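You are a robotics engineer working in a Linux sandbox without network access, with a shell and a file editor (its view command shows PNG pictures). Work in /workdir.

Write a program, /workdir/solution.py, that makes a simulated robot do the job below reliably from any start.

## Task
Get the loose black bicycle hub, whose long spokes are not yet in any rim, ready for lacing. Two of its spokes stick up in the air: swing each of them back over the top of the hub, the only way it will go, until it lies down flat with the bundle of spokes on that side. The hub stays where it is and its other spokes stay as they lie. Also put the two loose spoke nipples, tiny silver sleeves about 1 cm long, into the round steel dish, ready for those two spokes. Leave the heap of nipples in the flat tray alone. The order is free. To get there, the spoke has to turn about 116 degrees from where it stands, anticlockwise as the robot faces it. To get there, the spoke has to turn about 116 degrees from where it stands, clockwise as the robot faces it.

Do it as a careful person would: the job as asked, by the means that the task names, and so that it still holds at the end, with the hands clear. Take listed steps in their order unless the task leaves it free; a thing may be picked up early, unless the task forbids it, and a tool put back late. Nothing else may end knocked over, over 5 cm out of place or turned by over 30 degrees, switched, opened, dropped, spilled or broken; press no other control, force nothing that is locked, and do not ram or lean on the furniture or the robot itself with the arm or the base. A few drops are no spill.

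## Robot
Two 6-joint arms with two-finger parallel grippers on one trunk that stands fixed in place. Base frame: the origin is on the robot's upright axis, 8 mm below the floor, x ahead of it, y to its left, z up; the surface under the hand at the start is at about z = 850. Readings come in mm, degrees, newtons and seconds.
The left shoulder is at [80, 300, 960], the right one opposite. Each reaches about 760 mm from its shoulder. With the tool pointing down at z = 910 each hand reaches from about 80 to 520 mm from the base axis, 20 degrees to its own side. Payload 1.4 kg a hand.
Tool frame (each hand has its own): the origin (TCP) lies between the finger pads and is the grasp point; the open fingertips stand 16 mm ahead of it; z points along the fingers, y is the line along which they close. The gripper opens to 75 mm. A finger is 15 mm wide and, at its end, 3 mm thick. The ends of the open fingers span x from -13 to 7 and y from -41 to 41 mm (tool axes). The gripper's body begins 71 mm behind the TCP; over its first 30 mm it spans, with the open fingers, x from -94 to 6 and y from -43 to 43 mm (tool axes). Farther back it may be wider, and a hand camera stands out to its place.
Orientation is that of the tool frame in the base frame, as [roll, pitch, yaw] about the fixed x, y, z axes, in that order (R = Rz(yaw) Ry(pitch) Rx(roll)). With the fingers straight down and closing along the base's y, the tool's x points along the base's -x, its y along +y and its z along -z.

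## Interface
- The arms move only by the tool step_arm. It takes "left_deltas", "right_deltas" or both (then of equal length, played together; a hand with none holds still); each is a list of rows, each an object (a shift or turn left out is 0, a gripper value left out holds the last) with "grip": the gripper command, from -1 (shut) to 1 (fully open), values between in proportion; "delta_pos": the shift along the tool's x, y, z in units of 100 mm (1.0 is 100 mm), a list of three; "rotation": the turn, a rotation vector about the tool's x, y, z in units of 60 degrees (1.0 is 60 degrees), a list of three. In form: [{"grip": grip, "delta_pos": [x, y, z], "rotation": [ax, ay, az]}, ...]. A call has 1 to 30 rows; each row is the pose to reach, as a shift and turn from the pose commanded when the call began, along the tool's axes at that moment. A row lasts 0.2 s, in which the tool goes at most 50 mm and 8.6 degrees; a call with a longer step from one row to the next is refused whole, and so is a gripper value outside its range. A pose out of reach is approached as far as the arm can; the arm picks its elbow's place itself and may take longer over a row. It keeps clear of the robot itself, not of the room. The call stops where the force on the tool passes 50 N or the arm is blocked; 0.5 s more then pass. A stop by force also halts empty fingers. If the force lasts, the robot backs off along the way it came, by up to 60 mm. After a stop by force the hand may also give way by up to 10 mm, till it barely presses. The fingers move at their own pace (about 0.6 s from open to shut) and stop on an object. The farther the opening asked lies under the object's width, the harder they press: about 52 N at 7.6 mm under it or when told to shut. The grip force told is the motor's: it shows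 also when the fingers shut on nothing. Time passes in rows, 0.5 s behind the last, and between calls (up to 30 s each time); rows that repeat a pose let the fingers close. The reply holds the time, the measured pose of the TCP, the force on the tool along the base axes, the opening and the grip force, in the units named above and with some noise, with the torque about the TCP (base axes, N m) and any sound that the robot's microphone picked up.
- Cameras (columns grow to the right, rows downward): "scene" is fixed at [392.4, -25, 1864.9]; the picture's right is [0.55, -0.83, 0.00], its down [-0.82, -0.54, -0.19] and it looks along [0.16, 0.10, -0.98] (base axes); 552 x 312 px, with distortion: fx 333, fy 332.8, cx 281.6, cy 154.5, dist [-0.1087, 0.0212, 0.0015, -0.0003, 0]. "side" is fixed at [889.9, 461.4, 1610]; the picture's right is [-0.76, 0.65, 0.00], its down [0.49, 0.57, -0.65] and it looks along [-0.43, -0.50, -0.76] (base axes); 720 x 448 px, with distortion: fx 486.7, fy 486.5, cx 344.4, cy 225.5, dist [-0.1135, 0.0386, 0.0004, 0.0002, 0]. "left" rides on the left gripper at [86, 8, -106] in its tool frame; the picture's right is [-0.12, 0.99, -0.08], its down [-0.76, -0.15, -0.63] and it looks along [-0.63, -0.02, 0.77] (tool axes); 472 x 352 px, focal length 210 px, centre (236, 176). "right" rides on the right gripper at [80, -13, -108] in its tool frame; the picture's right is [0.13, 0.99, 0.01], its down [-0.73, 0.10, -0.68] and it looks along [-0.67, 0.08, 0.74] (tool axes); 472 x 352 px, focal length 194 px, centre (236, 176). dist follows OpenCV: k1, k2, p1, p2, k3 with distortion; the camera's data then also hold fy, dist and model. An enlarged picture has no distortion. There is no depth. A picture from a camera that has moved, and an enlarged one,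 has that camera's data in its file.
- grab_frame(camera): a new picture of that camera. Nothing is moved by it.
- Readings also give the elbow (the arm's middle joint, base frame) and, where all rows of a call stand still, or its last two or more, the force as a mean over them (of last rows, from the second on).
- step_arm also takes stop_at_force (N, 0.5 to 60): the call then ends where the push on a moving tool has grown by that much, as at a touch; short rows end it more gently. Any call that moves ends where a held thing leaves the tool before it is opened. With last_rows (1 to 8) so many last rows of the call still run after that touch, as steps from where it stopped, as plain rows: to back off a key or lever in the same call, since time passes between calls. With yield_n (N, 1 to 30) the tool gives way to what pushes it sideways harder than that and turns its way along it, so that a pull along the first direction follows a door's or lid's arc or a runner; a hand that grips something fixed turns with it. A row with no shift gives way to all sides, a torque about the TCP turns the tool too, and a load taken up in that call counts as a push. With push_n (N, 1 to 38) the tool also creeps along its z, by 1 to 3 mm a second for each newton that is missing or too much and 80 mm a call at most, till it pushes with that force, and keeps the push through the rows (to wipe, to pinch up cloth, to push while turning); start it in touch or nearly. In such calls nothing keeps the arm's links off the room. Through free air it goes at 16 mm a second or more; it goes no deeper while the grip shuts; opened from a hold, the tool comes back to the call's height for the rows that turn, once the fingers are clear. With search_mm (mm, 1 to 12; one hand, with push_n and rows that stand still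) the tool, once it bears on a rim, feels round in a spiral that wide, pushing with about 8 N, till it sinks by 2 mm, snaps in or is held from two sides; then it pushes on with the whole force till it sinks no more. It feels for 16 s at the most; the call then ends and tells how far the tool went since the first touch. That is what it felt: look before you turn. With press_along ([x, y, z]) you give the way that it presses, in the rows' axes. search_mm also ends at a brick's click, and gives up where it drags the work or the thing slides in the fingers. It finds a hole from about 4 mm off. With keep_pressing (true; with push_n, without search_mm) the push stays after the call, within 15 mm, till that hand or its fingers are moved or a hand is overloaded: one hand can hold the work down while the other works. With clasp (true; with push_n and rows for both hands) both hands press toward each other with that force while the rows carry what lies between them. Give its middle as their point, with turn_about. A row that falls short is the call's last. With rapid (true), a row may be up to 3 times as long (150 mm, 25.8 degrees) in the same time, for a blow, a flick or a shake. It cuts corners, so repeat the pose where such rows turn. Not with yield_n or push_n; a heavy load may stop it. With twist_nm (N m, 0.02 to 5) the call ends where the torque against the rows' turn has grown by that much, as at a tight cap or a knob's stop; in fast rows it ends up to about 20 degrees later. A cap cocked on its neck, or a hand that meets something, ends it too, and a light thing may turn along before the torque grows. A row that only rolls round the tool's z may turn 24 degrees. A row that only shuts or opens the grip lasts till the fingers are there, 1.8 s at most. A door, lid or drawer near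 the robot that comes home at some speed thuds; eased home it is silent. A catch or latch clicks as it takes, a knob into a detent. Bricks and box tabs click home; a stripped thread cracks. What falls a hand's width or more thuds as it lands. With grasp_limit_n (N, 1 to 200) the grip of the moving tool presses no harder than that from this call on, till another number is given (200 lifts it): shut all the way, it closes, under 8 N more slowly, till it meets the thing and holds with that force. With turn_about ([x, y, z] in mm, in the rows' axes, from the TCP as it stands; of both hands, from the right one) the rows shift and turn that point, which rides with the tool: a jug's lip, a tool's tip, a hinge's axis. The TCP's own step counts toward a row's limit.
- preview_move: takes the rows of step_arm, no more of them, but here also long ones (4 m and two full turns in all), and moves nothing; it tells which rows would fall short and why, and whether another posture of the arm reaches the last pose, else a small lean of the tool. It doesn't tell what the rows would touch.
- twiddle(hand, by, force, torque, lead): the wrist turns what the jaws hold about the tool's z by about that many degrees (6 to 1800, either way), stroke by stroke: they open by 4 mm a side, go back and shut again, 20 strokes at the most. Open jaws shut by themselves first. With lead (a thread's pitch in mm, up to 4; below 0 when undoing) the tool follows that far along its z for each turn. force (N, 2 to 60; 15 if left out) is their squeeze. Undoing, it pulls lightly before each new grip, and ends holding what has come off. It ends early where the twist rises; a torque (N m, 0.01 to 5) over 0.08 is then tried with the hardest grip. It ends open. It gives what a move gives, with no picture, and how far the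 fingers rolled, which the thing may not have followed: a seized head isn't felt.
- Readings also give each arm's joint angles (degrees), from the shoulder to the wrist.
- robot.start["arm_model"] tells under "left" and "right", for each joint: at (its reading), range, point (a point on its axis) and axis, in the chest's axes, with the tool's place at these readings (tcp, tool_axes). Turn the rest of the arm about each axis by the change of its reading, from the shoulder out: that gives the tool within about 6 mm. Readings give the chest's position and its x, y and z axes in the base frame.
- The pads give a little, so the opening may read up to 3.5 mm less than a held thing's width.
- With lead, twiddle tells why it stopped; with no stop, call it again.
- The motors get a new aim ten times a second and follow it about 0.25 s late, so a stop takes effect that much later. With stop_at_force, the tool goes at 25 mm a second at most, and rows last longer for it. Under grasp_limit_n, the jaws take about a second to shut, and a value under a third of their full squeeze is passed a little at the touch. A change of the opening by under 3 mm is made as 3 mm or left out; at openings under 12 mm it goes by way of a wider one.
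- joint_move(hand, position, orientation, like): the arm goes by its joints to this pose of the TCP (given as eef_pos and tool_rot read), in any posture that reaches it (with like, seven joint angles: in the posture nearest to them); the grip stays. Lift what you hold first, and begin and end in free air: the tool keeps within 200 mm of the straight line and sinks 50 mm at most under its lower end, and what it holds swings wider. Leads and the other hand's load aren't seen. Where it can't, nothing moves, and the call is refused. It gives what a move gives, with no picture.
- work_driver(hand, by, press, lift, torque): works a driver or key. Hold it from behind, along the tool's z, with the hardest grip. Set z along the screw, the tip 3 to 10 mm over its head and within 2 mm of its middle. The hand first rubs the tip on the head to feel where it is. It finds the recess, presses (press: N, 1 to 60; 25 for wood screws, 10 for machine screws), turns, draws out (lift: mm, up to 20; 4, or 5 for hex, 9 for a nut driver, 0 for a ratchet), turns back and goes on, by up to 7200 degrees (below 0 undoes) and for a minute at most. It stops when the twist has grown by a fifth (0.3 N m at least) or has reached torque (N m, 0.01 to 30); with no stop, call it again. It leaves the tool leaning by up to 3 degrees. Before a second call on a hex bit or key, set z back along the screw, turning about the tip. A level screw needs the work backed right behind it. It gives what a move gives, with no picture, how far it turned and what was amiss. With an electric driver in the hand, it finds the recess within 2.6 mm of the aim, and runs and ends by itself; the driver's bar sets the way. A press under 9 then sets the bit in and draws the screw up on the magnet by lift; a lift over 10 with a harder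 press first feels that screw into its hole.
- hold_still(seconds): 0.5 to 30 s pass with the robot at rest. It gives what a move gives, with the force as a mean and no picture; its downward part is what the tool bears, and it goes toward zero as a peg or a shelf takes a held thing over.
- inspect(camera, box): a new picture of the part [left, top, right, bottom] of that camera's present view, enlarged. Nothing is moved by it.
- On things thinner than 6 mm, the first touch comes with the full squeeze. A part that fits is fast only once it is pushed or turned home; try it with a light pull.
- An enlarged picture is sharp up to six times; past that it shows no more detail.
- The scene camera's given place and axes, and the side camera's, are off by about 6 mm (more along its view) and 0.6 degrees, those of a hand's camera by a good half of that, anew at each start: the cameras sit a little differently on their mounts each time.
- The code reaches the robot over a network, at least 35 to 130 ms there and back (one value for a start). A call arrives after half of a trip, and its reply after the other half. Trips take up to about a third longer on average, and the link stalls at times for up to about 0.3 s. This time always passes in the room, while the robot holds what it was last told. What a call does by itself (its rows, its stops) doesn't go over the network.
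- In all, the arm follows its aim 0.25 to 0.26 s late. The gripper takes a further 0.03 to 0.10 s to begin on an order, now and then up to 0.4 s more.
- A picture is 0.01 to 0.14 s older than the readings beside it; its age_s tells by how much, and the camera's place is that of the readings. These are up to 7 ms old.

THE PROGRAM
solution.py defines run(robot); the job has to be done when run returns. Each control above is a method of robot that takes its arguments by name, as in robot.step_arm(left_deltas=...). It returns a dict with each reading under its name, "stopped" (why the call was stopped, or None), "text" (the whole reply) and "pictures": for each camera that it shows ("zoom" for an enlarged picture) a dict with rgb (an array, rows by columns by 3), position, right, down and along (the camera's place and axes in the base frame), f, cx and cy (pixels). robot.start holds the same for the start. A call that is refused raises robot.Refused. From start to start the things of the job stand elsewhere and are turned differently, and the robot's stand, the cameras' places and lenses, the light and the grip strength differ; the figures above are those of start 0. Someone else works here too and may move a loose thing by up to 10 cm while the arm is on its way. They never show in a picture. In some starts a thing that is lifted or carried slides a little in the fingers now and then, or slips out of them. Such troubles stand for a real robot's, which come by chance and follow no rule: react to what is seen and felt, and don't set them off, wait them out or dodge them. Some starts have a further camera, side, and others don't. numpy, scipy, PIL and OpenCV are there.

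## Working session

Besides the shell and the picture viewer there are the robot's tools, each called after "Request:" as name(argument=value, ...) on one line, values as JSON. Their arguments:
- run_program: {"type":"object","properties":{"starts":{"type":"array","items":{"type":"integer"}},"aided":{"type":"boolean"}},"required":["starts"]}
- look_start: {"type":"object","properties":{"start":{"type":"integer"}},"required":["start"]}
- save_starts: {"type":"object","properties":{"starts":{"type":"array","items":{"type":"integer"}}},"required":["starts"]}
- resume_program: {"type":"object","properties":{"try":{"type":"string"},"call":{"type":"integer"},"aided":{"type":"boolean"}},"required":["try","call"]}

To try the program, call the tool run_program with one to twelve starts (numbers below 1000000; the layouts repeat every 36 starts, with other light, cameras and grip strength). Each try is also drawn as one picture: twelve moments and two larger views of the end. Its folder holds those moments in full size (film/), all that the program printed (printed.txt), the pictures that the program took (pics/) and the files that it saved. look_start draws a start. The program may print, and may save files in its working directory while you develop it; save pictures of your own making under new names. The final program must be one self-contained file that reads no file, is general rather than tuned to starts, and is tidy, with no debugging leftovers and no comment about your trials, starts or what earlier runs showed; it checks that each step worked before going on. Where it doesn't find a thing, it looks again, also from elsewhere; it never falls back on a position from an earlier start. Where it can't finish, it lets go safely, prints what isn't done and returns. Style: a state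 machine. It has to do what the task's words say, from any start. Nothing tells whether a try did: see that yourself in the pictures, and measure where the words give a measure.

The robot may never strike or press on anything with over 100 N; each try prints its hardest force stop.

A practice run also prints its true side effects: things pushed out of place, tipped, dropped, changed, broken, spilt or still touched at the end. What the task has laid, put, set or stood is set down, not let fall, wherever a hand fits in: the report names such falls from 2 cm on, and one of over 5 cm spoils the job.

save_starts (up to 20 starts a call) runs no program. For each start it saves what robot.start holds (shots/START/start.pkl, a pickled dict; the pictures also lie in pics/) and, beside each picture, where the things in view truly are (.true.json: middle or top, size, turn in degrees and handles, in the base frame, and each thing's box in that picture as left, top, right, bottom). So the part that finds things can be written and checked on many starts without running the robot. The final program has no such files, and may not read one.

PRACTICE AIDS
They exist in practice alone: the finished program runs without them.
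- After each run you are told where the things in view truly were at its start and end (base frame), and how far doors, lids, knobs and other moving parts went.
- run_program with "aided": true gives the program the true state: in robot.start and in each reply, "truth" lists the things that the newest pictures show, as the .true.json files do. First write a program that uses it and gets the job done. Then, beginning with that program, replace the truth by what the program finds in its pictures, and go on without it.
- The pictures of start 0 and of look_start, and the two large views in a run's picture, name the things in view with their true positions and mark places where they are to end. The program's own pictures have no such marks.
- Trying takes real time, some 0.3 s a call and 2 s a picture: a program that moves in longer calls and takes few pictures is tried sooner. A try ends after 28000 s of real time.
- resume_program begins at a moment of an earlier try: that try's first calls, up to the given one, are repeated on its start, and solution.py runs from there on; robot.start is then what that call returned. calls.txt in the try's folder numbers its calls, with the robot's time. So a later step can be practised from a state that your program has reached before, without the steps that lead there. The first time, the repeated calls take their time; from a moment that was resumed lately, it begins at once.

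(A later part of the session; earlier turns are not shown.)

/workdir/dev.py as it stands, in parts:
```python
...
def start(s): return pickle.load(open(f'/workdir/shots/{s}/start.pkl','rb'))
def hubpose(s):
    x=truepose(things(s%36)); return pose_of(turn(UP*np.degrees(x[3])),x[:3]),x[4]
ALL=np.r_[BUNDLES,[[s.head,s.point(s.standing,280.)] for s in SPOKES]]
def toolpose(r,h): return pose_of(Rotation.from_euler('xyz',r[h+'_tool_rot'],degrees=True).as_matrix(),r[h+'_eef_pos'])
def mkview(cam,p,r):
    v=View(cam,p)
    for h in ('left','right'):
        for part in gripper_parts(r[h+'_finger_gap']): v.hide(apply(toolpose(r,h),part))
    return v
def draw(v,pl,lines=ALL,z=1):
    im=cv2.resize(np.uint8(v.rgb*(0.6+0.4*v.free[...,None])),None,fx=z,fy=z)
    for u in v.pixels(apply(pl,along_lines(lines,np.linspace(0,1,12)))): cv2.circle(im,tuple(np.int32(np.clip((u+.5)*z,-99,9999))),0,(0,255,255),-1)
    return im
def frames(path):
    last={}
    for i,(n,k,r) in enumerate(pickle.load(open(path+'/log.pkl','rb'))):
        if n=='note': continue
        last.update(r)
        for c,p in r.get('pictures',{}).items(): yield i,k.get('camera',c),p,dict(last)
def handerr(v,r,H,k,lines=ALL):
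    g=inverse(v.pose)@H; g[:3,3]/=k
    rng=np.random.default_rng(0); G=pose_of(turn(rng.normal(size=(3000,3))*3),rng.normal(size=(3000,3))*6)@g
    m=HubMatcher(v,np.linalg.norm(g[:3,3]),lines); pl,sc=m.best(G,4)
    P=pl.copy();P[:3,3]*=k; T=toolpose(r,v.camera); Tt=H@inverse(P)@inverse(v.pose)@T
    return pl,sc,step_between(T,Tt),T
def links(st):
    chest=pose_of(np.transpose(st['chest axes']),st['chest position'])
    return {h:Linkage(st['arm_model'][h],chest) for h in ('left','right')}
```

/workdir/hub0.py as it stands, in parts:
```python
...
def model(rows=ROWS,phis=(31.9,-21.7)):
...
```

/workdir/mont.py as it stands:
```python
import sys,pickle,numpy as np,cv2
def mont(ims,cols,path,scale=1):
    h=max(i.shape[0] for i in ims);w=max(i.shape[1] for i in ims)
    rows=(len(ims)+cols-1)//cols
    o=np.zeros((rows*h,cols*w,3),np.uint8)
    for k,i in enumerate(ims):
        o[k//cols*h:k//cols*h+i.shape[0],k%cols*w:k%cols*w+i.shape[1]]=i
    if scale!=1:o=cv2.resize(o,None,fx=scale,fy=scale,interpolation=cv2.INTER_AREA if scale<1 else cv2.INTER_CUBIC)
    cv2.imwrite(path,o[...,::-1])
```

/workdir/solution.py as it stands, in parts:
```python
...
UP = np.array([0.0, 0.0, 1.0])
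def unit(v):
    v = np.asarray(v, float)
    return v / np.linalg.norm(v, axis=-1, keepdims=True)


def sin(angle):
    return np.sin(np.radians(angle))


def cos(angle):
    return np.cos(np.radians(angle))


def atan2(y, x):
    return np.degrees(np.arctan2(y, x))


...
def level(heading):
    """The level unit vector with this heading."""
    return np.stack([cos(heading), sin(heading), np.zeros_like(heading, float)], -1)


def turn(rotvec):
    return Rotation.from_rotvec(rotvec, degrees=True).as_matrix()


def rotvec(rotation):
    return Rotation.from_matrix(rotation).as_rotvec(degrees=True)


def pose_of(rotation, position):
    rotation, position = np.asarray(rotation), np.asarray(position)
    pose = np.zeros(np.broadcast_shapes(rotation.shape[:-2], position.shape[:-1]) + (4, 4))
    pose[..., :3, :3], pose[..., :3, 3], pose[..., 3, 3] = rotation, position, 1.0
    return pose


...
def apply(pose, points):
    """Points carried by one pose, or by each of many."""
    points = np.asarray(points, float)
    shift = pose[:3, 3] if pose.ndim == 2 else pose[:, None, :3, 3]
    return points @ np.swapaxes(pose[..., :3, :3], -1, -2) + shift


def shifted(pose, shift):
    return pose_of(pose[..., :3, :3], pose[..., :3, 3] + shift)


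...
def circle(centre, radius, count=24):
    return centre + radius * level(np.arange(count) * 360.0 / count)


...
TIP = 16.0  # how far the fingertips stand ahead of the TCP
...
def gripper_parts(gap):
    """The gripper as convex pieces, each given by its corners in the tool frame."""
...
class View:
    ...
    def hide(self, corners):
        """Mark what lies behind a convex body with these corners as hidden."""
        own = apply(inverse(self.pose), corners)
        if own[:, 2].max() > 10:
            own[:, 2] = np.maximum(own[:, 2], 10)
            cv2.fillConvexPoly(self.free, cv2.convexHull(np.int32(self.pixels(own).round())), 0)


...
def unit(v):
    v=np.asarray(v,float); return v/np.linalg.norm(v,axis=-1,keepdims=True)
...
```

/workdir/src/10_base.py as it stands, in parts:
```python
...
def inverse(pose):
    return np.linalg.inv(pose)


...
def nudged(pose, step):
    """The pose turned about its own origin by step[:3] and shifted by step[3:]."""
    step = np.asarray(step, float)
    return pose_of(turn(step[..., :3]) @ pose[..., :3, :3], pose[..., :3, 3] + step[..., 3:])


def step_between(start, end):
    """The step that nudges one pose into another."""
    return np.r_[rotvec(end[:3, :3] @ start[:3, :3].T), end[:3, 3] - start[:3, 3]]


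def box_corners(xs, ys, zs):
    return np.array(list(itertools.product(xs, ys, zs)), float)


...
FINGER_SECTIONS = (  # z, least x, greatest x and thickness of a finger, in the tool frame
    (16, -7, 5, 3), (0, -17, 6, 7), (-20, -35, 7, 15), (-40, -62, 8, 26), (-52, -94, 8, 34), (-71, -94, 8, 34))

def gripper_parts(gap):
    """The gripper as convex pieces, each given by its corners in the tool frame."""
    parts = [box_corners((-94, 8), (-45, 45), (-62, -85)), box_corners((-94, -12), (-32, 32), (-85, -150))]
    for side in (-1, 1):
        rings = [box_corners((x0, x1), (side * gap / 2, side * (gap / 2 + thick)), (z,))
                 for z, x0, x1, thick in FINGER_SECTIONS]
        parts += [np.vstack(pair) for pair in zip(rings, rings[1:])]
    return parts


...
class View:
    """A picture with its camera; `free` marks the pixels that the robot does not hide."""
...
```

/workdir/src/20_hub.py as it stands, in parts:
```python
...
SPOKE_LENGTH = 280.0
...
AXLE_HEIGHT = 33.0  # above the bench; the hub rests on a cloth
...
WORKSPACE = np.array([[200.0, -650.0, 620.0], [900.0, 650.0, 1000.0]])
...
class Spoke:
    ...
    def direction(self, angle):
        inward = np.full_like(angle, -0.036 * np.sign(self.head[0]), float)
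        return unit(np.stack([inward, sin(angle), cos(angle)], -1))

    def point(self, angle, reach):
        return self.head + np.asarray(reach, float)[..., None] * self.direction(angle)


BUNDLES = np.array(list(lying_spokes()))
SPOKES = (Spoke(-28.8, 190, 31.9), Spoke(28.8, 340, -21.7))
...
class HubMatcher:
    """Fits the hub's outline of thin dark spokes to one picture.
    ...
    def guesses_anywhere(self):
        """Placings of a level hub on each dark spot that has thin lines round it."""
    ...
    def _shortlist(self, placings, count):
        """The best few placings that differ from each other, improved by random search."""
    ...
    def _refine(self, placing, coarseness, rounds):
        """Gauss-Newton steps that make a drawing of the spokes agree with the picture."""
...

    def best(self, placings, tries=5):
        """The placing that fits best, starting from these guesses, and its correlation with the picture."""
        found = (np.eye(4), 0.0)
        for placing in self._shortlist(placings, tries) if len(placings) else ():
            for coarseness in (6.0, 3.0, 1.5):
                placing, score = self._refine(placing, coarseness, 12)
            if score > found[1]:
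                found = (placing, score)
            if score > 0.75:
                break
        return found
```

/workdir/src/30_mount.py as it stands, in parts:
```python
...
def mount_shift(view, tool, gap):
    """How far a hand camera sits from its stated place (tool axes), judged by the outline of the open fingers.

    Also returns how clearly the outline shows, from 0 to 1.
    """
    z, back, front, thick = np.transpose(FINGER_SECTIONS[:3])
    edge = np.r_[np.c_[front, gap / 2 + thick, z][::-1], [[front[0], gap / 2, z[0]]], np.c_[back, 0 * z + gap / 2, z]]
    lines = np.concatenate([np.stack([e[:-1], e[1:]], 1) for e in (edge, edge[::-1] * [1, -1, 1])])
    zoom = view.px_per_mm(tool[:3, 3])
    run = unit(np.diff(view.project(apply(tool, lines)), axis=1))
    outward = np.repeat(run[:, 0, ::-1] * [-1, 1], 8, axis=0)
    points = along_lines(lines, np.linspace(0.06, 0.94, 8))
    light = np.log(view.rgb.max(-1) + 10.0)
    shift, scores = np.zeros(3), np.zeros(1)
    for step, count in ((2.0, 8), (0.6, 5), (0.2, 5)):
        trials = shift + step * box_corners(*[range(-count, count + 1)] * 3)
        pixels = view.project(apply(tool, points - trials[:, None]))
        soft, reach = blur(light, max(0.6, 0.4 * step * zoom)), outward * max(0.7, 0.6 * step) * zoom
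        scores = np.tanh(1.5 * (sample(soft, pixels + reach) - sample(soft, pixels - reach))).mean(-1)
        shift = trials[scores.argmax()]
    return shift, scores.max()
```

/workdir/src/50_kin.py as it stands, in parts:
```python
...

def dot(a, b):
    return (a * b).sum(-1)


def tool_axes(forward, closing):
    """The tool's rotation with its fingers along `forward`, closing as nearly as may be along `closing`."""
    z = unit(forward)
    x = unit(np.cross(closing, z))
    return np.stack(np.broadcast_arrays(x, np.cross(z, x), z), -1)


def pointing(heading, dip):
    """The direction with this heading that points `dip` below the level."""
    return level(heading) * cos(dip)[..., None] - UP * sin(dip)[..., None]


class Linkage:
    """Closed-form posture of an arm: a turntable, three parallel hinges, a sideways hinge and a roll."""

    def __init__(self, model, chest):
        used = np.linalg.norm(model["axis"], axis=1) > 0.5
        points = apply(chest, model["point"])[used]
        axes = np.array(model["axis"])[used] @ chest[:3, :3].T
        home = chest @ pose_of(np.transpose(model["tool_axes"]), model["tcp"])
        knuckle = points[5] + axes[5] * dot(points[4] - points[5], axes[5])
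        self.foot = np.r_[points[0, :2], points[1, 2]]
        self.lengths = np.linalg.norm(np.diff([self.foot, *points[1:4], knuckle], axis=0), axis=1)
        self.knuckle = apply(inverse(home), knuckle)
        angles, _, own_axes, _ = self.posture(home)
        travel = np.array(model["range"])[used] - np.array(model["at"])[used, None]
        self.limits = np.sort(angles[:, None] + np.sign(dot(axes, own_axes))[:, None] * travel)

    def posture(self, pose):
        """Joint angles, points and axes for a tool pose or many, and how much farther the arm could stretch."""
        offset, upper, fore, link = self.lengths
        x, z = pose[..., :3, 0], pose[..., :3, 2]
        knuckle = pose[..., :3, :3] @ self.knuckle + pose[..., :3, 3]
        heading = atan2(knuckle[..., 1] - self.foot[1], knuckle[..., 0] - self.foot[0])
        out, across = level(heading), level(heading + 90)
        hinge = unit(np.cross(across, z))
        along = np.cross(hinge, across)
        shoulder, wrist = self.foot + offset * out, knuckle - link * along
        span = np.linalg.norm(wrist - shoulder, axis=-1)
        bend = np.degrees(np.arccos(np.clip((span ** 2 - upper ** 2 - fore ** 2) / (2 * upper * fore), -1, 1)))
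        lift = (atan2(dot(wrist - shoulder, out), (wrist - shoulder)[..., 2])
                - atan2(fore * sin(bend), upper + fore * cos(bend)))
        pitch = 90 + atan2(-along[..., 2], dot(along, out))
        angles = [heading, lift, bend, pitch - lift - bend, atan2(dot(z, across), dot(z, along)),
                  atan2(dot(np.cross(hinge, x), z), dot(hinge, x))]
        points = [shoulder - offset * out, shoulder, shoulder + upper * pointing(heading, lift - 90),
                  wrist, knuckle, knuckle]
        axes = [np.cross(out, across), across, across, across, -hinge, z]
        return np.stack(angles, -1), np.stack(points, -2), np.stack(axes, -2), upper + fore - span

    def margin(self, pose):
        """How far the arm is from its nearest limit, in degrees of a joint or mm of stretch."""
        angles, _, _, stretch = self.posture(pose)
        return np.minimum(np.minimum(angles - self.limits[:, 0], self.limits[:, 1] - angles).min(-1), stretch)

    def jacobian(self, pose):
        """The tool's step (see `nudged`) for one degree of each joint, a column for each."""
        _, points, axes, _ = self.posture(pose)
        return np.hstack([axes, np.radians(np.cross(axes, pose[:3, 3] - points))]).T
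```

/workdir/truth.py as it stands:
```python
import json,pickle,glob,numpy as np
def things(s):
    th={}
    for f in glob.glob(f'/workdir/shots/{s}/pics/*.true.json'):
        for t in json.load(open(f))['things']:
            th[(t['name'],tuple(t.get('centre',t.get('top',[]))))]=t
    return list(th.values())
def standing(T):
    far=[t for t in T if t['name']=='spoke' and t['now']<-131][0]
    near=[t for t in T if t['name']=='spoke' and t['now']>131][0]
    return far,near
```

View /workdir/v/a.png

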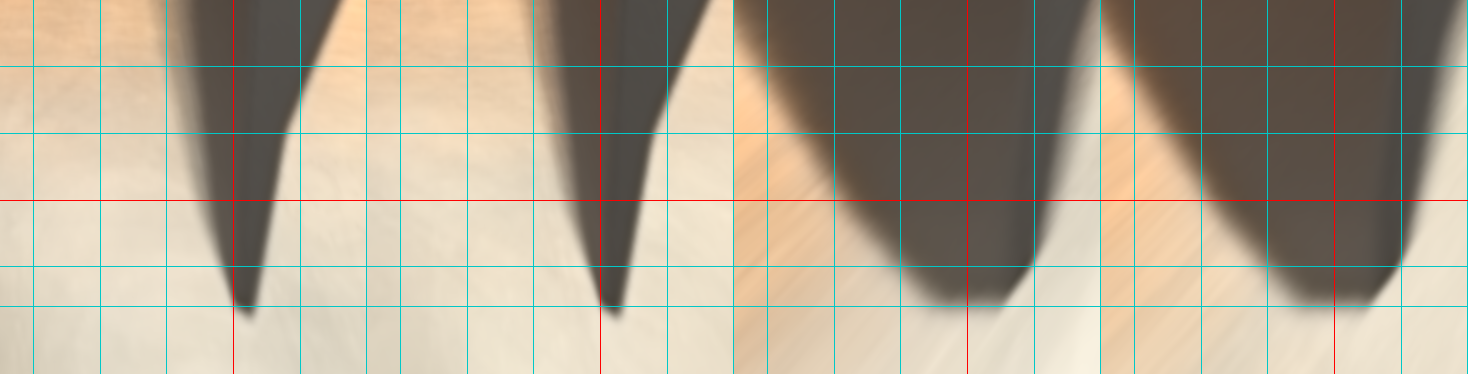

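```bash
cd /workdir; python3 - <<'E'
import re
s=open('src/10_base.py').read()
s=s.replace("(16, -7, 5, 3), (0, -17, 6, 7), (-20, -35, 7, 15), (-40, -62, 8, 26), (-52, -94, 8, 34), (-71, -94, 8, 34))",
"(16, -5, 5, 3.3), (0, -17, 5, 6.3), (-10, -24, 5, 8.5), (-20, -31, 5, 12.6), (-40, -60, 6, 23),\n    (-52, -94, 7, 32), (-66, -94, 7, 32))")
s=s.replace("box_corners((-94, 8), (-45, 45), (-62, -85))","box_corners((-94, 7), (-44, 44), (-68, -85))")
open('src/10_base.py','w').write(s)
s=open('src/30_mount.py').read().replace("FINGER_SECTIONS[:3]","FINGER_SECTIONS[:4]")
open('src/30_mount.py','w').write(s)
E
sed -i '/^B=\[\]/,$d' t6.py; python3 t6.py
cat > t3.py <<'E'
from dev import *
np.set_printoptions(precision=2)
D={}
for s in (1,0):
    H,k=hubpose(s); st=start(s); K=links(st)
    for h in K:
        rows=[]; ms=mount_shift(View(h,st['pictures'][h]),toolpose(st,h),st[h+'_finger_gap'])[0]
        for i,cam,p,r in frames(f'runs/005_start{s}'):
            if cam==h and i:
                p=dict(p,position=p['position']+toolpose(r,h)[:3,:3]@ms)
                v=mkview(cam,p,r); pl,sc,e,T=handerr(v,r,H,k)
                if sc>.5: rows.append((T,e,sc,v.pose,pl))
        D[s,h]=rows
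pickle.dump(D,open('cal.pkl','wb'))
E
python3 t3.py
cat > t7.py <<'E'
from dev import *
np.set_printoptions(precision=2)
D=pickle.load(open('cal.pkl','rb'))
for (s,h),rows in D.items():
        K=links(start(s))
        E=np.array([r[1] for r in rows]); W=np.array([4,4,4,1,1,1.])
        print(s,h,len(rows),'mean',E.mean(0),'sd',E.std(0))
        def mount(T): 
            M=np.zeros((6,6));M[:3,:3]=M[3:,3:]=T[:3,:3];return M
        J=K[h].jacobian; w=np.eye(6)[:,3:]
        for name,f,pri in (('joints',J,[2]*6),('j+tooltr',lambda T:np.c_[J(T),mount(T)[:,3:]],[2]*6+[10]*3),('j+world',lambda T:np.c_[J(T),w],[2]*6+[10]*3),('j+both',lambda T:np.c_[J(T),w,mount(T)],[2]*6+[10]*3+[.4]*3+[10]*3),('jrot+world',lambda T:np.c_[J(T)*np.array([1,1,1,0,0,0])[:,None],w],[2]*6+[10]*3)):
            A=np.vstack([f(r[0])*W[:,None] for r in rows]); b=(E*W).ravel()
            x=np.linalg.solve(A.T@A+np.diag(4/np.array(pri,float)**2),A.T@b)
            print('   %10s'%name,'res',np.sqrt((((b-A@x).reshape(-1,6)/W)**2).mean(0)),'x',x.round(1))
E
python3 t7.py
```

```text
[0.2 0.3 1.2] [3.1 2.4 3.4] [0.46000000834465027, 0.5199999809265137, 0.5600000023841858, 0.5699999928474426, 0.6100000143051147, 0.7300000190734863, 0.8799999952316284] [[-1.6  0.8  5. ]
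 [ 2.2 -1.4 -3.2]
 [-3.4  1.8 10. ]
 [ 2.6 -2.4  2.4]]
1 left 20 mean [-1.34 -0.89 -0.06 -6.9  -7.29 10.83] sd [0.58 0.61 1.09 3.27 6.88 4.81]
       joints res [0.62 0.51 1.25 3.71 6.84 4.68] x [-0.9 -1.7  0.9 -1.  -0.3 -0.6]
     j+tooltr res [0.48 0.32 1.04 2.43 3.52 2.23] x [  0.    0.7  -0.9  -1.8  -0.7   0.1   2.6  -0.5 -15.8]
      j+world res [0.45 0.32 0.96 1.86 4.95 2.17] x [  0.6   1.8  -0.4  -3.4  -0.8   0.4 -16.8  -2.1  17.3]
       j+both res [0.41 0.31 0.86 1.95 3.32 1.69] x [  0.6   0.6   0.2  -2.9  -1.3   0.5  -1.9  -4.8   5.2  -0.6   0.1   0.    3.    0.7 -14.5]
   jrot+world res [0.46 0.33 0.94 3.27 6.88 4.81] x [ 0.7 -0.6 -0.6 -0.6 -0.9  0.5 -6.9 -7.3 10.8]
1 right 19 mean [ 1.04 -0.52  3.53 -6.48  0.58  8.43] sd [1.1  1.7  1.01 3.29 5.12 4.66]
       joints res [0.58 0.54 0.73 3.98 5.67 4.58] x [-0.2 -2.5  2.3 -1.7  2.8 -3.3]
     j+tooltr res [0.54 0.51 0.68 3.44 3.41 4.07] x [ -0.9  -0.5   1.2  -2.8   3.   -3.8   2.7   1.4 -13.3]
      j+world res [0.54 0.49 0.69 2.97 4.54 3.74] x [ -0.8   0.7  -0.7  -2.3   3.   -3.8 -14.2  -5.3   8.4]
       j+both res [0.47 0.5  0.71 2.98 3.6  3.86] x [-0.8  0.4 -0.1 -2.3  2.9 -3.6 -5.5 -3.1  2.1 -0.2 -0.2 -0.1  1.8  0.8 -9.9]
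   jrot+world res [0.5  0.51 0.66 3.29 5.12 4.66] x [-1.3 -0.8 -0.8 -0.8  3.3 -4.1 -6.5  0.6  8.4]
0 left 19 mean [-3.12  2.11  0.71 -4.84  3.26  1.15] sd [0.3  0.77 1.02 2.86 3.69 6.16]
       joints res [0.25 0.57 0.72 4.04 4.8  3.5 ] x [ 0.9 -0.9  0.2  1.6 -2.7 -2.9]
     j+tooltr res [0.26 0.62 0.71 3.36 2.55 3.02] x [  1.4   0.8  -1.2   1.4  -3.   -2.6   0.7  -1.4 -10.3]
      j+world res [0.23 0.45 0.75 2.38 3.16 3.36] x [ 0.2  1.6  0.5 -0.8 -2.2 -3.4 -5.4 10.2 18.2]
       j+both res [0.23 0.3  0.69 2.47 2.26 2.63] x [ 0.2  0.9  0.1  0.3 -2.7 -3.3  5.3  9.9  8.4 -0.6  0.2 -0.1  1.4 -2.2 -9.5]
   jrot+world res [0.21 0.46 0.74 2.86 3.69 6.16] x [ 0.4  0.4  0.4  0.4 -2.3 -3.2 -4.8  3.2  1.2]
0 right 11 mean [ 1.15 -0.81  1.81 -7.52 -4.44  9.41] sd [0.43 0.87 1.01 2.46 6.81 2.6 ]
       joints res [0.51 0.42 0.97 4.07 7.39 3.49] x [-0.6 -2.4  2.1 -1.   2.2 -1.2]
     j+tooltr res [0.5  0.42 1.   3.35 4.62 3.85] x [ -0.8  -0.4   0.3  -1.4   2.2  -1.3   1.7  -2.9 -11.3]
      j+world res [0.43 0.43 0.98 2.52 5.97 3.3 ] x [  0.3   0.2   0.4  -2.    1.6  -0.7  -6.9 -12.    8.8]
       j+both res [0.36 0.34 0.89 3.11 4.08 3.42] x [  0.4   0.4   0.8  -2.1   1.3  -0.5   2.1 -10.5  10.   -0.7   0.1  -0.    3.4  -3.1  -9. ]
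   jrot+world res [0.43 0.4  0.97 2.46 6.81 2.6 ] x [-0.  -0.5 -0.5 -0.5  1.9 -0.8 -7.5 -4.4  9.4]
```

```bash
cd /workdir; cat > t8.py <<'E'
from dev import *
from scipy.optimize import minimize
np.set_printoptions(precision=2)
s,h=1,'left'
H,k=hubpose(s); st=start(s); ms=mount_shift(View(h,st['pictures'][h]),toolpose(st,h),st[h+'_finger_gap'])[0]
ims=[]
for i,cam,p,r in [f for f in frames(f'runs/005_start{s}') if f[1]==h][1:8]:
    p=dict(p,position=p['position']+toolpose(r,h)[:3,:3]@ms)
    v=mkview(cam,p,r); pl,sc,e,T=handerr(v,r,H,k)
    m=HubMatcher(v,np.linalg.norm(pl[:3,3]),ALL)
    o=minimize(lambda x:-m._refine(nudged(pl,x*[.3,.3,.3,1,1,2]),1,0)[1],np.zeros(6),method='Nelder-Mead',options=dict(initial_simplex=np.r_[np.zeros((1,6)),np.eye(6)],maxfev=400))
    p2=nudged(pl,o.x*[.3,.3,.3,1,1,2]); P=p2.copy();P[:3,3]*=k; e2=step_between(T,H@inverse(P)@inverse(v.pose)@T)
    print('%.3f %.3f'%(sc,-o.fun),'range',round(np.linalg.norm(pl[:3,3])*k),round(np.linalg.norm(v.origin-H[:3,3])),e,e2,T[:3,:3].T@e2[3:])
    if len(ims)<1: ims.append(draw(v,p2,z=3)[:750])
mont(ims,1,'v/a.png')
E
python3 t8.py
```

```text
0.732 0.734 range 375 362 [ -1.62  -1.97  -1.04 -10.73   1.86  16.34] [ -1.61  -1.9   -1.04 -10.54   1.71  16.53] [ -5.21  10.72 -15.66]
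0.792 0.809 range 306 290 [-1.03 -1.31 -1.11 -7.88 -3.46 15.25] [-0.98 -1.38 -1.07 -8.6  -3.66 15.58] [  6.69  -6.74 -15.48]
0.702 0.716 range 371 363 [-0.7  -1.15 -0.83 -4.04 -3.15 16.22] [-1.32 -1.54 -1.9  -4.2   1.61 14.28] [ -6.53  -1.79 -13.35]
0.722 0.726 range 450 434 [ -1.36  -0.32   0.02  -5.72 -13.04  14.97] [ -1.38  -0.37   0.02  -6.19 -13.22  15.03] [  7.78 -11.94 -15.36]
0.722 0.724 range 451 445 [-1.97 -1.03 -0.79 -5.57 -6.62  9.67] [-1.9  -0.95 -0.69 -5.23 -7.34 10.11] [ -7.3   -1.07 -11.36]
0.721 0.724 range 437 430 [-2.71 -0.47 -0.97 -7.6  -2.12  6.38] [-2.67 -0.55 -0.91 -7.9  -2.59  6.08] [ -0.7    0.85 -10.24]
0.666 0.673 range 397 389 [ -1.63  -1.14  -0.19  -8.61 -10.38   7.43] [-1.71 -1.13 -0.39 -9.46 -9.54  7.87] [ -5.77  -7.58 -12.31]
```

View /workdir/v/a.png

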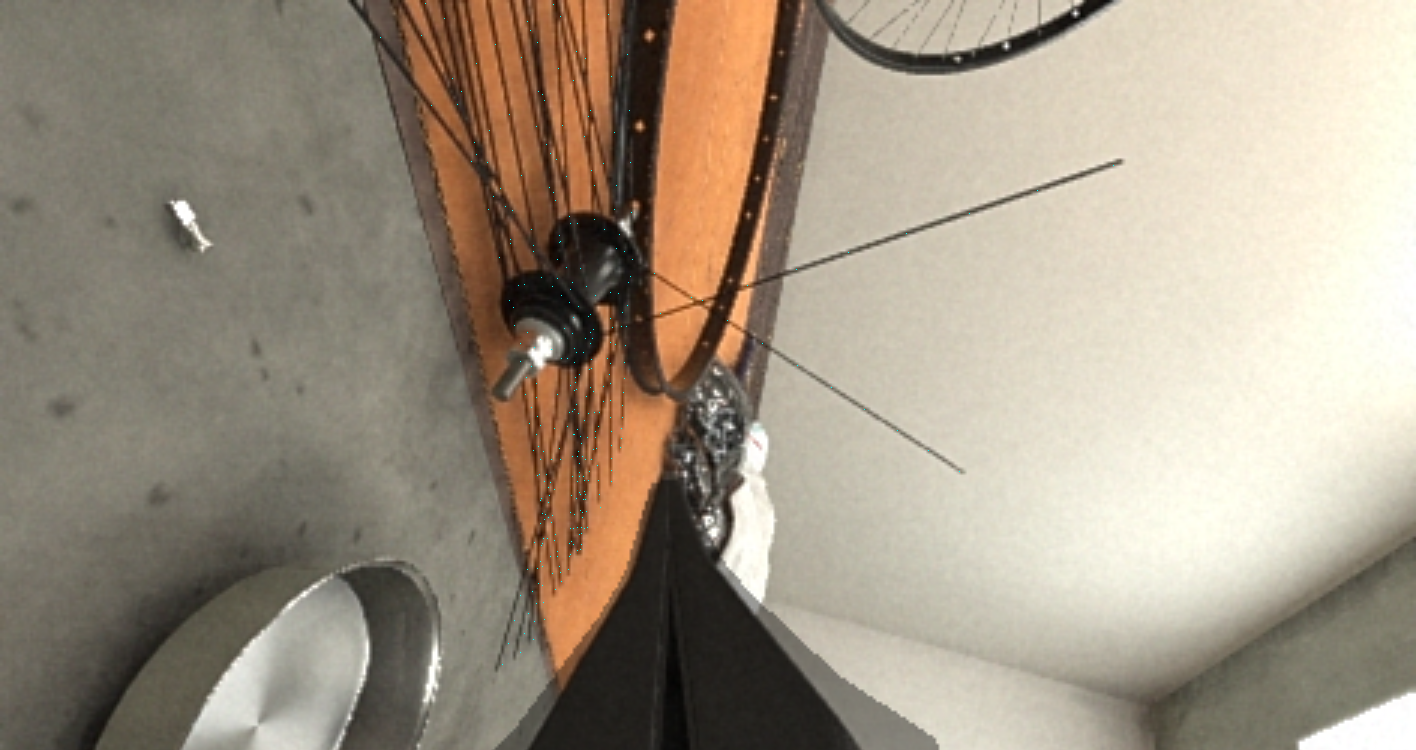

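```bash
cd /workdir
python3 - <<'E'
s=open('src/50_kin.py').read()
a=s.index('class Linkage:')
s=s[:a]+'''class Linkage:
    """An arm in closed form: a turntable, three parallel hinges, a sideways hinge and a roll."""

    def __init__(self, model, chest):
        used = np.linalg.norm(model["axis"], axis=1) > 0.5
        points = apply(chest, model["point"])[used]
        axes = np.array(model["axis"])[used] @ chest[:3, :3].T
        home = chest @ pose_of(np.transpose(model["tool_axes"]), model["tcp"])
        knuckle = points[5] + axes[5] * dot(points[4] - points[5], axes[5])
        self.foot = np.r_[points[0, :2], points[1, 2]]
        self.lengths = np.linalg.norm(np.diff([self.foot, *points[1:4], knuckle], axis=0), axis=1)
        self.knuckle = apply(inverse(home), knuckle)
        joints = self.joints(home)
        own_axes = [step_between(self.pose(joints), self.pose(joints + step))[:3] for step in np.eye(6)]
        travel = np.array(model["range"])[used] - np.array(model["at"])[used, None]
        self.limits = np.sort(joints[:, None] + np.sign(dot(axes, np.array(own_axes)))[:, None] * travel)
        self.limits[2, 0] = STRAIGHTEST_ELBOW

    def joints(self, pose):
        """The joint angles for a tool pose or many. A pose out of reach gives a straight elbow."""
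        offset, upper, fore, link = self.lengths
        x, z = pose[..., :3, 0], pose[..., :3, 2]
        knuckle = pose[..., :3, :3] @ self.knuckle + pose[..., :3, 3]
        heading = atan2(knuckle[..., 1] - self.foot[1], knuckle[..., 0] - self.foot[0])
        out, across = level(heading), level(heading + 90)
        hinge = unit(np.cross(across, z))
        along = np.cross(hinge, across)
        span = knuckle - link * along - self.foot - offset * out
        bend = np.degrees(np.arccos(np.clip((dot(span, span) - upper ** 2 - fore ** 2) / (2 * upper * fore), -1, 1)))
        lift = atan2(dot(span, out), span[..., 2]) - atan2(fore * sin(bend), upper + fore * cos(bend))
        pitch = 90 + atan2(-along[..., 2], dot(along, out))
        return np.stack([heading, lift, bend, pitch - lift - bend, atan2(dot(z, across), dot(z, along)),
                         atan2(dot(np.cross(hinge, x), z), dot(hinge, x))], -1)

    def pose(self, joints):
        offset, upper, fore, link = self.lengths
        heading, lift, bend, pitch, swing, roll = np.moveaxis(np.asarray(joints, float), -1, 0)
        along, across = pointing(heading, lift + bend + pitch - 90), level(heading + 90)
        knuckle = (self.foot + offset * level(heading) + upper * pointing(heading, lift - 90)
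                   + fore * pointing(heading, lift + bend - 90) + link * along)
        hinge = np.cross(across, along)
        z = cos(swing)[..., None] * along + sin(swing)[..., None] * across
        x = cos(roll)[..., None] * hinge + sin(roll)[..., None] * np.cross(z, hinge)
        axes = np.stack([x, np.cross(z, x), z], -1)
        return pose_of(axes, knuckle - axes @ self.knuckle)

    def margin(self, joints):
        """How many degrees are left to the nearest joint limit."""
        return np.minimum(joints - self.limits[:, 0], self.limits[:, 1] - joints).min(-1)


class Setback(Exception):
    """A step did not work as planned."""


class Arm:
    """One arm. Its methods take and give true poses, which differ from the readings by `errors`."""

    def __init__(self, rig, name):
        self.rig, self.name = rig, name
        start = rig.robot.start
        self.linkage = Linkage(start["arm_model"][name],
                               pose_of(np.transpose(start["chest axes"]), start["chest position"]))
        self.side = np.sign(self.linkage.foot[1])
        self.errors = np.zeros(9)  # offsets of the six joints, and of the tool along its own axes
        self.mount = np.zeros(3)  # offset of the hand camera along the tool's axes
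        self.command = self.reading
        self.lag = np.outer([-1, 1], JOINT_LAG)  # command minus reading, after a joint went down or up

    @property
    def reading(self):
        readings = self.rig.readings
        return pose_of(Rotation.from_euler("xyz", readings[self.name + "_tool_rot"], degrees=True).as_matrix(),
                       readings[self.name + "_eef_pos"])

    @property
    def pose(self):
        return self.corrected(self.reading, self.errors)

    @property
    def gap(self):
        return self.rig.readings[self.name + "_finger_gap"]

    def corrected(self, reading, errors):
        return self.linkage.pose(self.linkage.joints(reading) + errors[:6]) @ pose_of(np.eye(3), errors[6:])

    def joints_for(self, pose):
        """What the joints read when the tool is truly at this pose."""
        return self.linkage.joints(pose @ pose_of(np.eye(3), -self.errors[6:])) - self.errors[:6]

    def margin(self, pose):
        return self.linkage.margin(self.joints_for(pose))

    def joint_path(self, start, end, count=16):
        joints = np.linspace(self.joints_for(start), self.joints_for(end), count)
        return self.corrected(self.linkage.pose(joints), self.errors)

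    def follow(self, poses, gap=None, stride=40.0, touching=False):
        """Go through the poses at up to `stride` a row, leading each joint by what its friction holds back.

        `gap` is the opening for the whole way, or one for each pose.
        """
        poses = np.reshape(poses, (-1, 4, 4))
        if self.margin(poses)[-1] < 0:
            raise Setback(f"the {self.name} hand cannot reach its goal")
        at, command = self.linkage.joints(np.array([self.reading, self.command]))
        lead, ways, rows = command - at, np.zeros(6), []
        for goal, opening in zip(self.joints_for(poses), np.broadcast_to(gap, len(poses))):
            moves = np.abs(goal - at) > JOINT_RESOLUTION
            ways = np.where(moves, np.sign(goal - at), ways)
            lead = np.select([ways < 0, ways > 0], self.lag, lead)
            goal = np.where(moves, goal, at)
            count = self._rows_between(at, goal, stride)
            for joints in np.linspace(at, goal, count + 1)[1:] + lead:
                joints = np.clip(joints, *(self.linkage.limits + [0.7, -0.7]).T)
                parts = np.linspace(command, joints, self._rows_between(command, joints, 46.0) + 1)[1:]
                rows += [(pose, opening) for pose in self.linkage.pose(parts)]
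                command = joints
            at = goal
        self._play(rows)
        if not touching:
            lead = np.clip(command - self.linkage.joints(self.reading), -2.5, 2.5)
            self.lag = np.where([ways < 0, ways > 0], lead, self.lag)

    def _rows_between(self, start, end, stride):
        poses = self.linkage.pose(np.linspace(start, end, 5))
        steps = 4 * np.array([step_between(a, b) for a, b in zip(poses, poses[1:])])
        return max(1, int(np.ceil((np.linalg.norm(steps.reshape(-1, 2, 3), axis=-1) / [8.0, stride]).max())))

    def _play(self, rows, **options):
        for first in range(0, len(rows), 30):
            batch, deltas = rows[first:first + 30], []
            for pose, opening in batch:
                step = inverse(self.command) @ pose
                deltas.append({"delta_pos": (step[:3, 3] / 100).tolist(),
                               "rotation": (rotvec(step[:3, :3]) / 60).tolist()})
                if opening is not None:
                    deltas[-1]["grip"] = float(2 * opening / WIDEST_GAP - 1)
            reply = self.rig.call("step_arm", **{self.name + "_deltas": deltas}, **options)
            self.command = batch[-1][0]
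            if reply["stopped"] or "out of reach" in reply["text"]:
                self._rebase()
                raise Setback(f"the {self.name} hand stopped short: {reply['stopped'] or 'out of reach'}")

    def _rebase(self):
        """After a stop the commanded pose is unknown, so take up from where the arm is."""
        self.command, self.lag = self.reading, np.outer([-1, 1], JOINT_LAG)

    def settle(self, pose, tolerance, **options):
        """Go to a pose nearby and take up what friction leaves short."""
        for _ in range(5):
            self.follow(pose, **options)
            if np.linalg.norm(self.pose[:3, 3] - pose[:3, 3]) < tolerance:
                break

    def grip(self, gap, **options):
        self._play([(self.command, gap)] * 4, **options)

'''
s=s.replace('''def dot(a, b):''','''WIDEST_GAP = 75.0
STRAIGHTEST_ELBOW = 12.0
JOINT_LAG = np.array([0.2, 0.6, 0.4, 0.25, 0.3, 0.3])  # first guess at what friction holds back
JOINT_RESOLUTION = np.array([0.05, 0.05, 0.06, 0.1, 0.12, 0.3])


def dot(a, b):''')
open('src/50_kin.py','w').write(s)
E
cat > src/60_rig.py <<'E'

# ---------------------------------------------------------------- the robot and what it knows

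class Rig:
    """The robot with its latest readings, its arms and its cameras."""

    def __init__(self, robot):
        self.robot = robot
        self.readings = dict(robot.start)
        self.arms = {name: Arm(self, name) for name in ("left", "right")}
        self.lenses = {name: View(name, picture) for name, picture in robot.start["pictures"].items()}
        self.fixed = [name for name in self.lenses if name not in self.arms]
        self.stated = {name: lens.pose if name in self.fixed else inverse(self.arms[name].reading) @ lens.pose
                       for name, lens in self.lenses.items()}
        self.surveyed = {name: self.stated[name] for name in self.fixed}

    def call(self, control, **arguments):
        try:
            reply = getattr(self.robot, control)(**arguments)
        except self.robot.Refused as refusal:
            raise Setback(f"{control} was refused: {refusal}") from refusal
        self.readings.update(reply)
        return reply

    def on_hand(self, arm):
        """The pose of an arm's camera in its tool frame."""
        return shifted(self.stated[arm.name], arm.mount)

    def camera_pose(self, camera):
        if camera in self.fixed:
            return self.surveyed[camera]
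        return self.arms[camera].pose @ self.on_hand(self.arms[camera])

    def view(self, camera, picture):
        view = View(camera, picture)
        view.pose = self.camera_pose(camera)
        for arm in self.arms.values():
            for part in gripper_parts(arm.gap):
                view.hide(apply(arm.pose, part))
        return view

    def look(self, camera, points=None):
        """A new picture: the whole one, or an enlarged part that holds these points."""
        if points is None:
            return self.view(camera, self.call("grab_frame", camera=camera)["pictures"][camera])
        lens = self.lenses[camera]
        pixels = np.clip(lens.pixels(apply(inverse(self.camera_pose(camera)), points)), 0, lens.size)
        size = lens.size * np.clip((np.ptp(pixels, axis=0) / lens.size).max(), 1 / 6, 1)
        low = np.clip((pixels.min(0) + pixels.max(0) - size) / 2, 0, lens.size - size)
        box = [int(round(edge)) for edge in (*low, *(low + size))]
        return self.view(camera, self.call("inspect", camera=camera, box=box)["pictures"]["zoom"])


class Hub:
    """The hub's pose and scale, worked out from all sightings together with the errors of arms and cameras."""

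    def __init__(self, rig):
        self.rig = rig
        self.pose, self.scale = None, 1.0
        self.angles = {spoke: spoke.standing for spoke in SPOKES}
        self.places = []  # x, y and heading for each place that the hub has lain at
        self.sightings = []  # camera, its pose in the hub's frame, the arm's reading, index of the place

    @property
    def bench(self):
        return self.pose[2, 3] - AXLE_HEIGHT * self.scale

    def points(self, nominal):
        return apply(self.pose, self.scale * np.asarray(nominal, float))

    def lines(self):
        own = [[spoke.head, spoke.point(angle, SPOKE_LENGTH)] for spoke, angle in self.angles.items()]
        return np.r_[BUNDLES, own]

    def placing(self, view):
        placing = inverse(view.pose) @ self.pose
        return pose_of(placing[:3, :3], placing[:3, 3] / self.scale)

    def search(self, view):
        """Look for the hub all over a picture."""
        matcher = HubMatcher(view, np.linalg.norm(view.origin - WORKSPACE.mean(0)), self.lines())
        return matcher.best(matcher.guesses_anywhere())

    def track(self, view, doubt):
        """Look for the hub near its known place, with a camera that may point `doubt` degrees off."""
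        rng, expected = np.random.default_rng(0), self.placing(view)
        guesses = pose_of(turn(rng.normal(0, doubt, (3000, 3))), rng.normal(0, 4 * doubt, (3000, 3))) @ expected
        return HubMatcher(view, np.linalg.norm(expected[:3, 3]), self.lines()).best(guesses, expected)

    def add(self, view, placing, moved=False):
        """Take in a sighting and work everything out anew."""
        if moved or not self.places:
            self.pose = view.pose @ pose_of(placing[:3, :3], placing[:3, 3] * self.scale)
            self.places.append([*self.pose[:2, 3], atan2(self.pose[1, 0], self.pose[0, 0])])
        arm = self.rig.arms.get(view.camera)
        self.sightings.append((view.camera, inverse(placing), arm and arm.reading, len(self.places) - 1))
        self._solve()

    def _solve(self):
        rig = self.rig

        def unpack(x):
            poses = [pose_of(turn(heading * UP), [a, b, x[0]]) for a, b, heading in x[20:].reshape(-1, 3)]
            cameras = [poses[place] @ pose_of(seat[:3, :3], seat[:3, 3] * x[1] / 100)
                       for _, seat, _, place in self.sightings]
            return dict(zip(rig.arms, x[2:20].reshape(2, 9))), poses, cameras

        def misfit(x):
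            errors, _, cameras = unpack(x)
            terms = [[(x[1] - 97) / 8], x[2:20] / np.tile(ARM_DOUBT, 2)]
            for (camera, _, reading, _), pose in zip(self.sightings, cameras):
                if reading is None:
                    terms.append(step_between(rig.stated[camera], pose) / np.repeat([0.5, 6.0], 3))
                else:
                    arm = rig.arms[camera]
                    terms.append(step_between(arm.corrected(reading, errors[camera]), pose @ inverse(rig.on_hand(arm)))
                                 / np.repeat([0.6, 2.5], 3))
            return np.concatenate(terms)

        x = least_squares(misfit, np.r_[self.pose[2, 3], 100 * self.scale,
                                        np.ravel([arm.errors for arm in rig.arms.values()]), np.ravel(self.places)],
                          loss="soft_l1", f_scale=1.5, ftol=1e-5).x
        errors, poses, cameras = unpack(x)
        self.pose, self.scale, self.places = poses[-1], x[1] / 100, x[20:].reshape(-1, 3).tolist()
        for name, arm in rig.arms.items():
            arm.errors = errors[name]
        for (camera, _, reading, _), pose in zip(self.sightings, cameras):
            if reading is None:
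                rig.surveyed[camera] = pose


ARM_DOUBT = np.array([0.7, 0.8, 1.0, 2.5, 2.5, 2.5, 3.0, 3.0, 12.0])
E
python3 - <<'E'
s=open('/workdir/src/20_hub.py').read()
a=s.index('    def best(')
s=s[:a]+'''    def best(self, guesses, *favourites):
        """The placing that fits best, starting from these guesses, and its correlation with the picture."""
        found = (np.eye(4), 0.0)
        for placing in itertools.chain(favourites, self._shortlist(guesses, 5) if len(guesses) else ()):
            for coarseness in (6.0, 3.0, 1.5, 1.0):
                placing, score = self._refine(placing, coarseness, 12)
            if score > found[1]:
                found = (placing, score)
            if score > 0.75:
                break
        return found

'''
open('/workdir/src/20_hub.py','w').write(s)
E
cat > devlog.py <<'E'

import pickle
class Log:
    def __init__(s,robot):
        s.r=robot; s.log=[('start',{},robot.start)]; s.start=robot.start; s.Refused=robot.Refused
    def __getattr__(s,n):
        def f(**k):
            r=getattr(s.r,n)(**k); s.log.append((n,k,r)); return r
        return f
    def save(s): pickle.dump(s.log,open('log.pkl','wb'))
np.set_printoptions(precision=1,suppress=True,linewidth=220)
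def P(*a):
    with open('out.txt','a') as f: print(*a,file=f)
E
cat > e3.py <<'E'
def cage(hub,spoke,angle,reach,yaw,dip,depth):
    s=spoke.direction(angle)@hub.pose[:3,:3].T
    z=pointing(yaw,dip)@hub.pose[:3,:3].T
    R=tool_axes(z,np.cross(s,z))
    return pose_of(R,hub.points(spoke.point(angle,reach))-R@np.array([-6,0,TIP-depth]))
def run(robot):
    rb=Log(robot); rig=Rig(rb); hub=Hub(rig)
    def tr(): return [(t['now'],t['pivot']) for t in rig.readings['truth'] if t['name']=='spoke'][:2]
    try:
        for a in rig.arms.values(): a.mount,sc=mount_shift(rig.lenses[a.name],a.reading,a.gap); P(a.mount,sc)
        v=rig.view('scene',robot.start['pictures']['scene']); pl,sc=hub.search(v)
        v=rig.look('scene',apply(v.pose@pl,hub.lines().reshape(-1,3)*1.08)); pl,sc=hub.search(v); hub.add(v,pl); P(sc,hub.pose[:3,3],hub.scale)
        park={}
        for a in rig.arms.values():
            if a.pose[2,3]<950: a.follow(shifted(a.pose,UP*100))
            park[a]=a.linkage.pose([a.side*15,-20,95,75,0,0]); a.follow(park[a],gap=0); P('park',a.pose[:3,3],step_between(park[a],a.pose))
        for a,spoke in ((rig.arms['right'],SPOKES[0]),(rig.arms['left'],SPOKES[1])):
            for i,(c,roll) in enumerate((([-300,a.side*200,260],0),([-230,a.side*130,150],-a.side*50),([-300,0,260],0))):
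                cam=hub.points(c); R=tool_axes(hub.points([0,0,20])-cam,np.cross(UP,hub.pose[:3,3]-cam))@turn([0,0,roll])@turn([0,18,0])
                T=pose_of(R,cam-R@rig.on_hand(a)[:3,3]); P('margin',a.margin(T))
                if a.margin(T)<3: continue
                a.follow(T); P('track err',step_between(T,a.pose))
                v=rig.look(a.name); pl,sc=hub.track(v,4 if i==0 else 1.5); b=a.pose
                if sc>.45: hub.add(v,pl)
                P(a.name,'%.2f'%sc,hub.pose[:3,3],'%.3f'%hub.scale,a.errors,step_between(b,a.pose))
            u=np.linspace(0,1,26); ang=spoke.standing+(spoke.flat-spoke.side*6.5-spoke.standing)*u
            path=cage(hub,spoke,ang,160+70*u,-a.side*20*(1-u),20+20*u,24)
            P('margins',a.margin(path))
            pre=shifted(path[0],-path[0][:3,2]*55); a.follow(shifted(pre,-pre[:3,2]*40),gap=50); a.settle(pre,2); P(step_between(pre,a.pose))
            v=rig.look(a.name); pl,sc=hub.track(v,1); e=hub.placing(v); P('pre',sc,apply(inverse(pl),apply(inverse(rig.on_hand(a)),np.zeros(3))/hub.scale)-apply(inverse(e),apply(inverse(rig.on_hand(a)),np.zeros(3))/hub.scale))
            a.follow(path[0],stride=15); rig.look(a.name); rig.look('scene',hub.points(hub.lines().reshape(-1,3))); P(tr())
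            for i in range(1,26,5):
                a.follow(path[i:i+5],gap=[38,26,14,14,14] if i==1 else 14,stride=20); rig.look('scene',circle(a.pose[:3,3],110)+UP*np.tile([-60,60],12)[:,None]); P(ang[i+4].round(),step_between(path[i+4],a.pose),tr())
            rig.look(a.name)
            for d in (10,20,30,45):
                a.follow(shifted(path[-1],-hub.pose[:3,0]*d),stride=6); rig.look('scene',circle(a.pose[:3,3],110)+UP*np.tile([-60,60],12)[:,None]); P(d,apply(a.pose,[0,0,16]),tr())
            a.follow(shifted(a.pose,UP*120-hub.pose[:3,0]*50)); 
            T=pose_of(tool_axes(-UP,[0,1,0]),[400,a.side*230,hub.bench+60]); a.follow(shifted(T,UP*40),gap=24); a.settle(T,1)
            for dz in range(30,64,4):
                a.follow(shifted(T,-UP*dz),touching=True); P('touch',60-16-dz,a.pose[:3,3]-[400,a.side*230,hub.bench+16],'read',a.reading[2,3]-16,rig.readings[a.name+'_ft_force'])
            a.follow(shifted(T,UP*40)); a.follow(park[a])
        rig.look('scene',hub.points(hub.lines().reshape(-1,3)))
    finally: rb.save()
E
cat src/[1-6]*.py devlog.py e3.py > solution.py; python3 -c "
from dev import *
st=start(1);K=links(st)['left'];T=toolpose(st,'left');print(K.joints(T),step_between(T,K.pose(K.joints(T))),K.limits.ravel(),K.pose([15,-20,95,75,0,0]))"
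```

```text
[-30.9  15.4  69.9  94.9  -0.4 -30.7] [-0. -0.  0.  0. -0.  0.] [-173.   148.   -88.   118.    12.   161.2  -74.2  101.8  -88.    88.  -118.   118. ] [[  -0.8   -0.3    0.5  306.8]
 [  -0.2    1.     0.1  366.1]
 [  -0.5   -0.    -0.9 1043.2]
 [   0.     0.     0.     1. ]]
```

Request:
run_program(starts=[1], aided=true)

```text
start 1: the program ran to its end; ended at 102 s after 98 calls; force stops 0; side effects: none; picture: runs/006_start1/film.png
truly, at the start (base frame, mm): spoke middle [644.0, -11.0, 882.0], turned to -131.8 degrees (shut -132.0, open 132.0); spoke middle [605.0, 64.0, 876.0], turned to 131.8 degrees (shut -132.0, open 132.0); steel parts dish middle [387.0, 6.0, 762.0], turned -99.0 degrees; spoke middle [545.0, 147.0, 766.0], turned to 61.4 degrees (shut -132.0, open 132.0); spoke middle [560.0, 160.0, 759.0], turned to 17.8 degrees (shut -132.0, open 132.0); spoke middle [580.0, 162.0, 752.0], turned to -25.9 degrees (shut -132.0, open 132.0); spoke middle [597.0, 152.0, 750.0], turned to -68.9 degrees (shut -132.0, open 132.0); spoke middle [617.0, 149.0, 769.0], turned to 80.3 degrees (shut -132.0, open 132.0); spoke middle [615.0, 161.0, 765.0], turned to 38.1 degrees (shut -132.0, open 132.0); spoke middle [606.0, 144.0, 749.0], turned to -89.2 degrees (shut -132.0, open 132.0); spoke middle [543.0, -94.0, 768.0], turned to -102.4 degrees (shut -132.0, open 132.0); spoke middle [613.0, 164.0, 758.0], turned to -5.2 degrees (shut -132.0, open 132.0); spoke middle [610.0, 158.0, 751.0], turned to -48.1 degrees (shut -132.0, open 132.0); spoked rear hub middle [624.0, 17.0, 772.0], turned -93.0 degrees; spoke middle [552.0, -112.0, 766.0], turned to -60.9 degrees (shut -132.0, open 132.0); spoke middle [647.0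, 150.0, 769.0], turned to 69.9 degrees (shut -132.0, open 132.0)
truly, at the end (base frame, mm): spoke middle [667.0, 160.0, 756.0], turned to -15.7 degrees (shut -132.0, open 132.0); spoke middle [661.0, -111.0, 758.0], turned to 3.9 degrees (shut -132.0, open 132.0); spoke nipple middle [450.0, -91.0, 745.0], turned -93.0 degrees; steel parts dish middle [387.0, 6.0, 762.0], turned -99.0 degrees; front axle nut middle [361.0, -604.0, 746.0], turned -129.0 degrees; rear axle nut middle [299.0, -626.0, 746.0], turned -146.0 degrees; reflector bag middle [590.0, -467.0, 771.0], turned -93.0 degrees; spoke key middle [455.0, -635.0, 746.0], turned -83.0 degrees; spoke middle [545.0, 146.0, 766.0], turned to 61.8 degrees (shut -132.0, open 132.0); spoke middle [560.0, 160.0, 760.0], turned to 18.1 degrees (shut -132.0, open 132.0); spoke middle [580.0, 162.0, 753.0], turned to -25.6 degrees (shut -132.0, open 132.0)
truly, parts that move: spoke turns from -132 (shut) to 132 (open) degrees: -131.8 at the start, -131.8 to -131.8 on the way, -131.8 at the end; spoke turns from -132 (shut) to 132 (open) degrees: 131.8 at the start, 3.7 to 131.8 on the way, 3.9 at the end; spoke turns from -132 (shut) to 132 (open) degrees: 61.4 at the start, 61.4 to 61.4 on the way, 61.4 at the end; spoke turns from -132 (shut) to 132 (open) degrees: 17.8 at the start, 17.8 to 17.8 on the way, 17.8 at the end; spoke turns from -132 (shut) to 132 (open) degrees: -25.9 at the start, -25.9 to -25.6 on the way, -25.6 at the end; spoke turns from -132 (shut) to 132 (open) degrees: -68.9 at the start, -68.9 to -68.9 on the way, -68.9 at the end; spoke turns from -132 (shut) to 132 (open) degrees: 80.3 at the start, 80.3 to 80.3 on the way, 80.3 at the end; spoke turns from -132 (shut) to 132 (open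) degrees: 38.1 at the start, 38.1 to 38.4 on the way, 38.4 at the end
```

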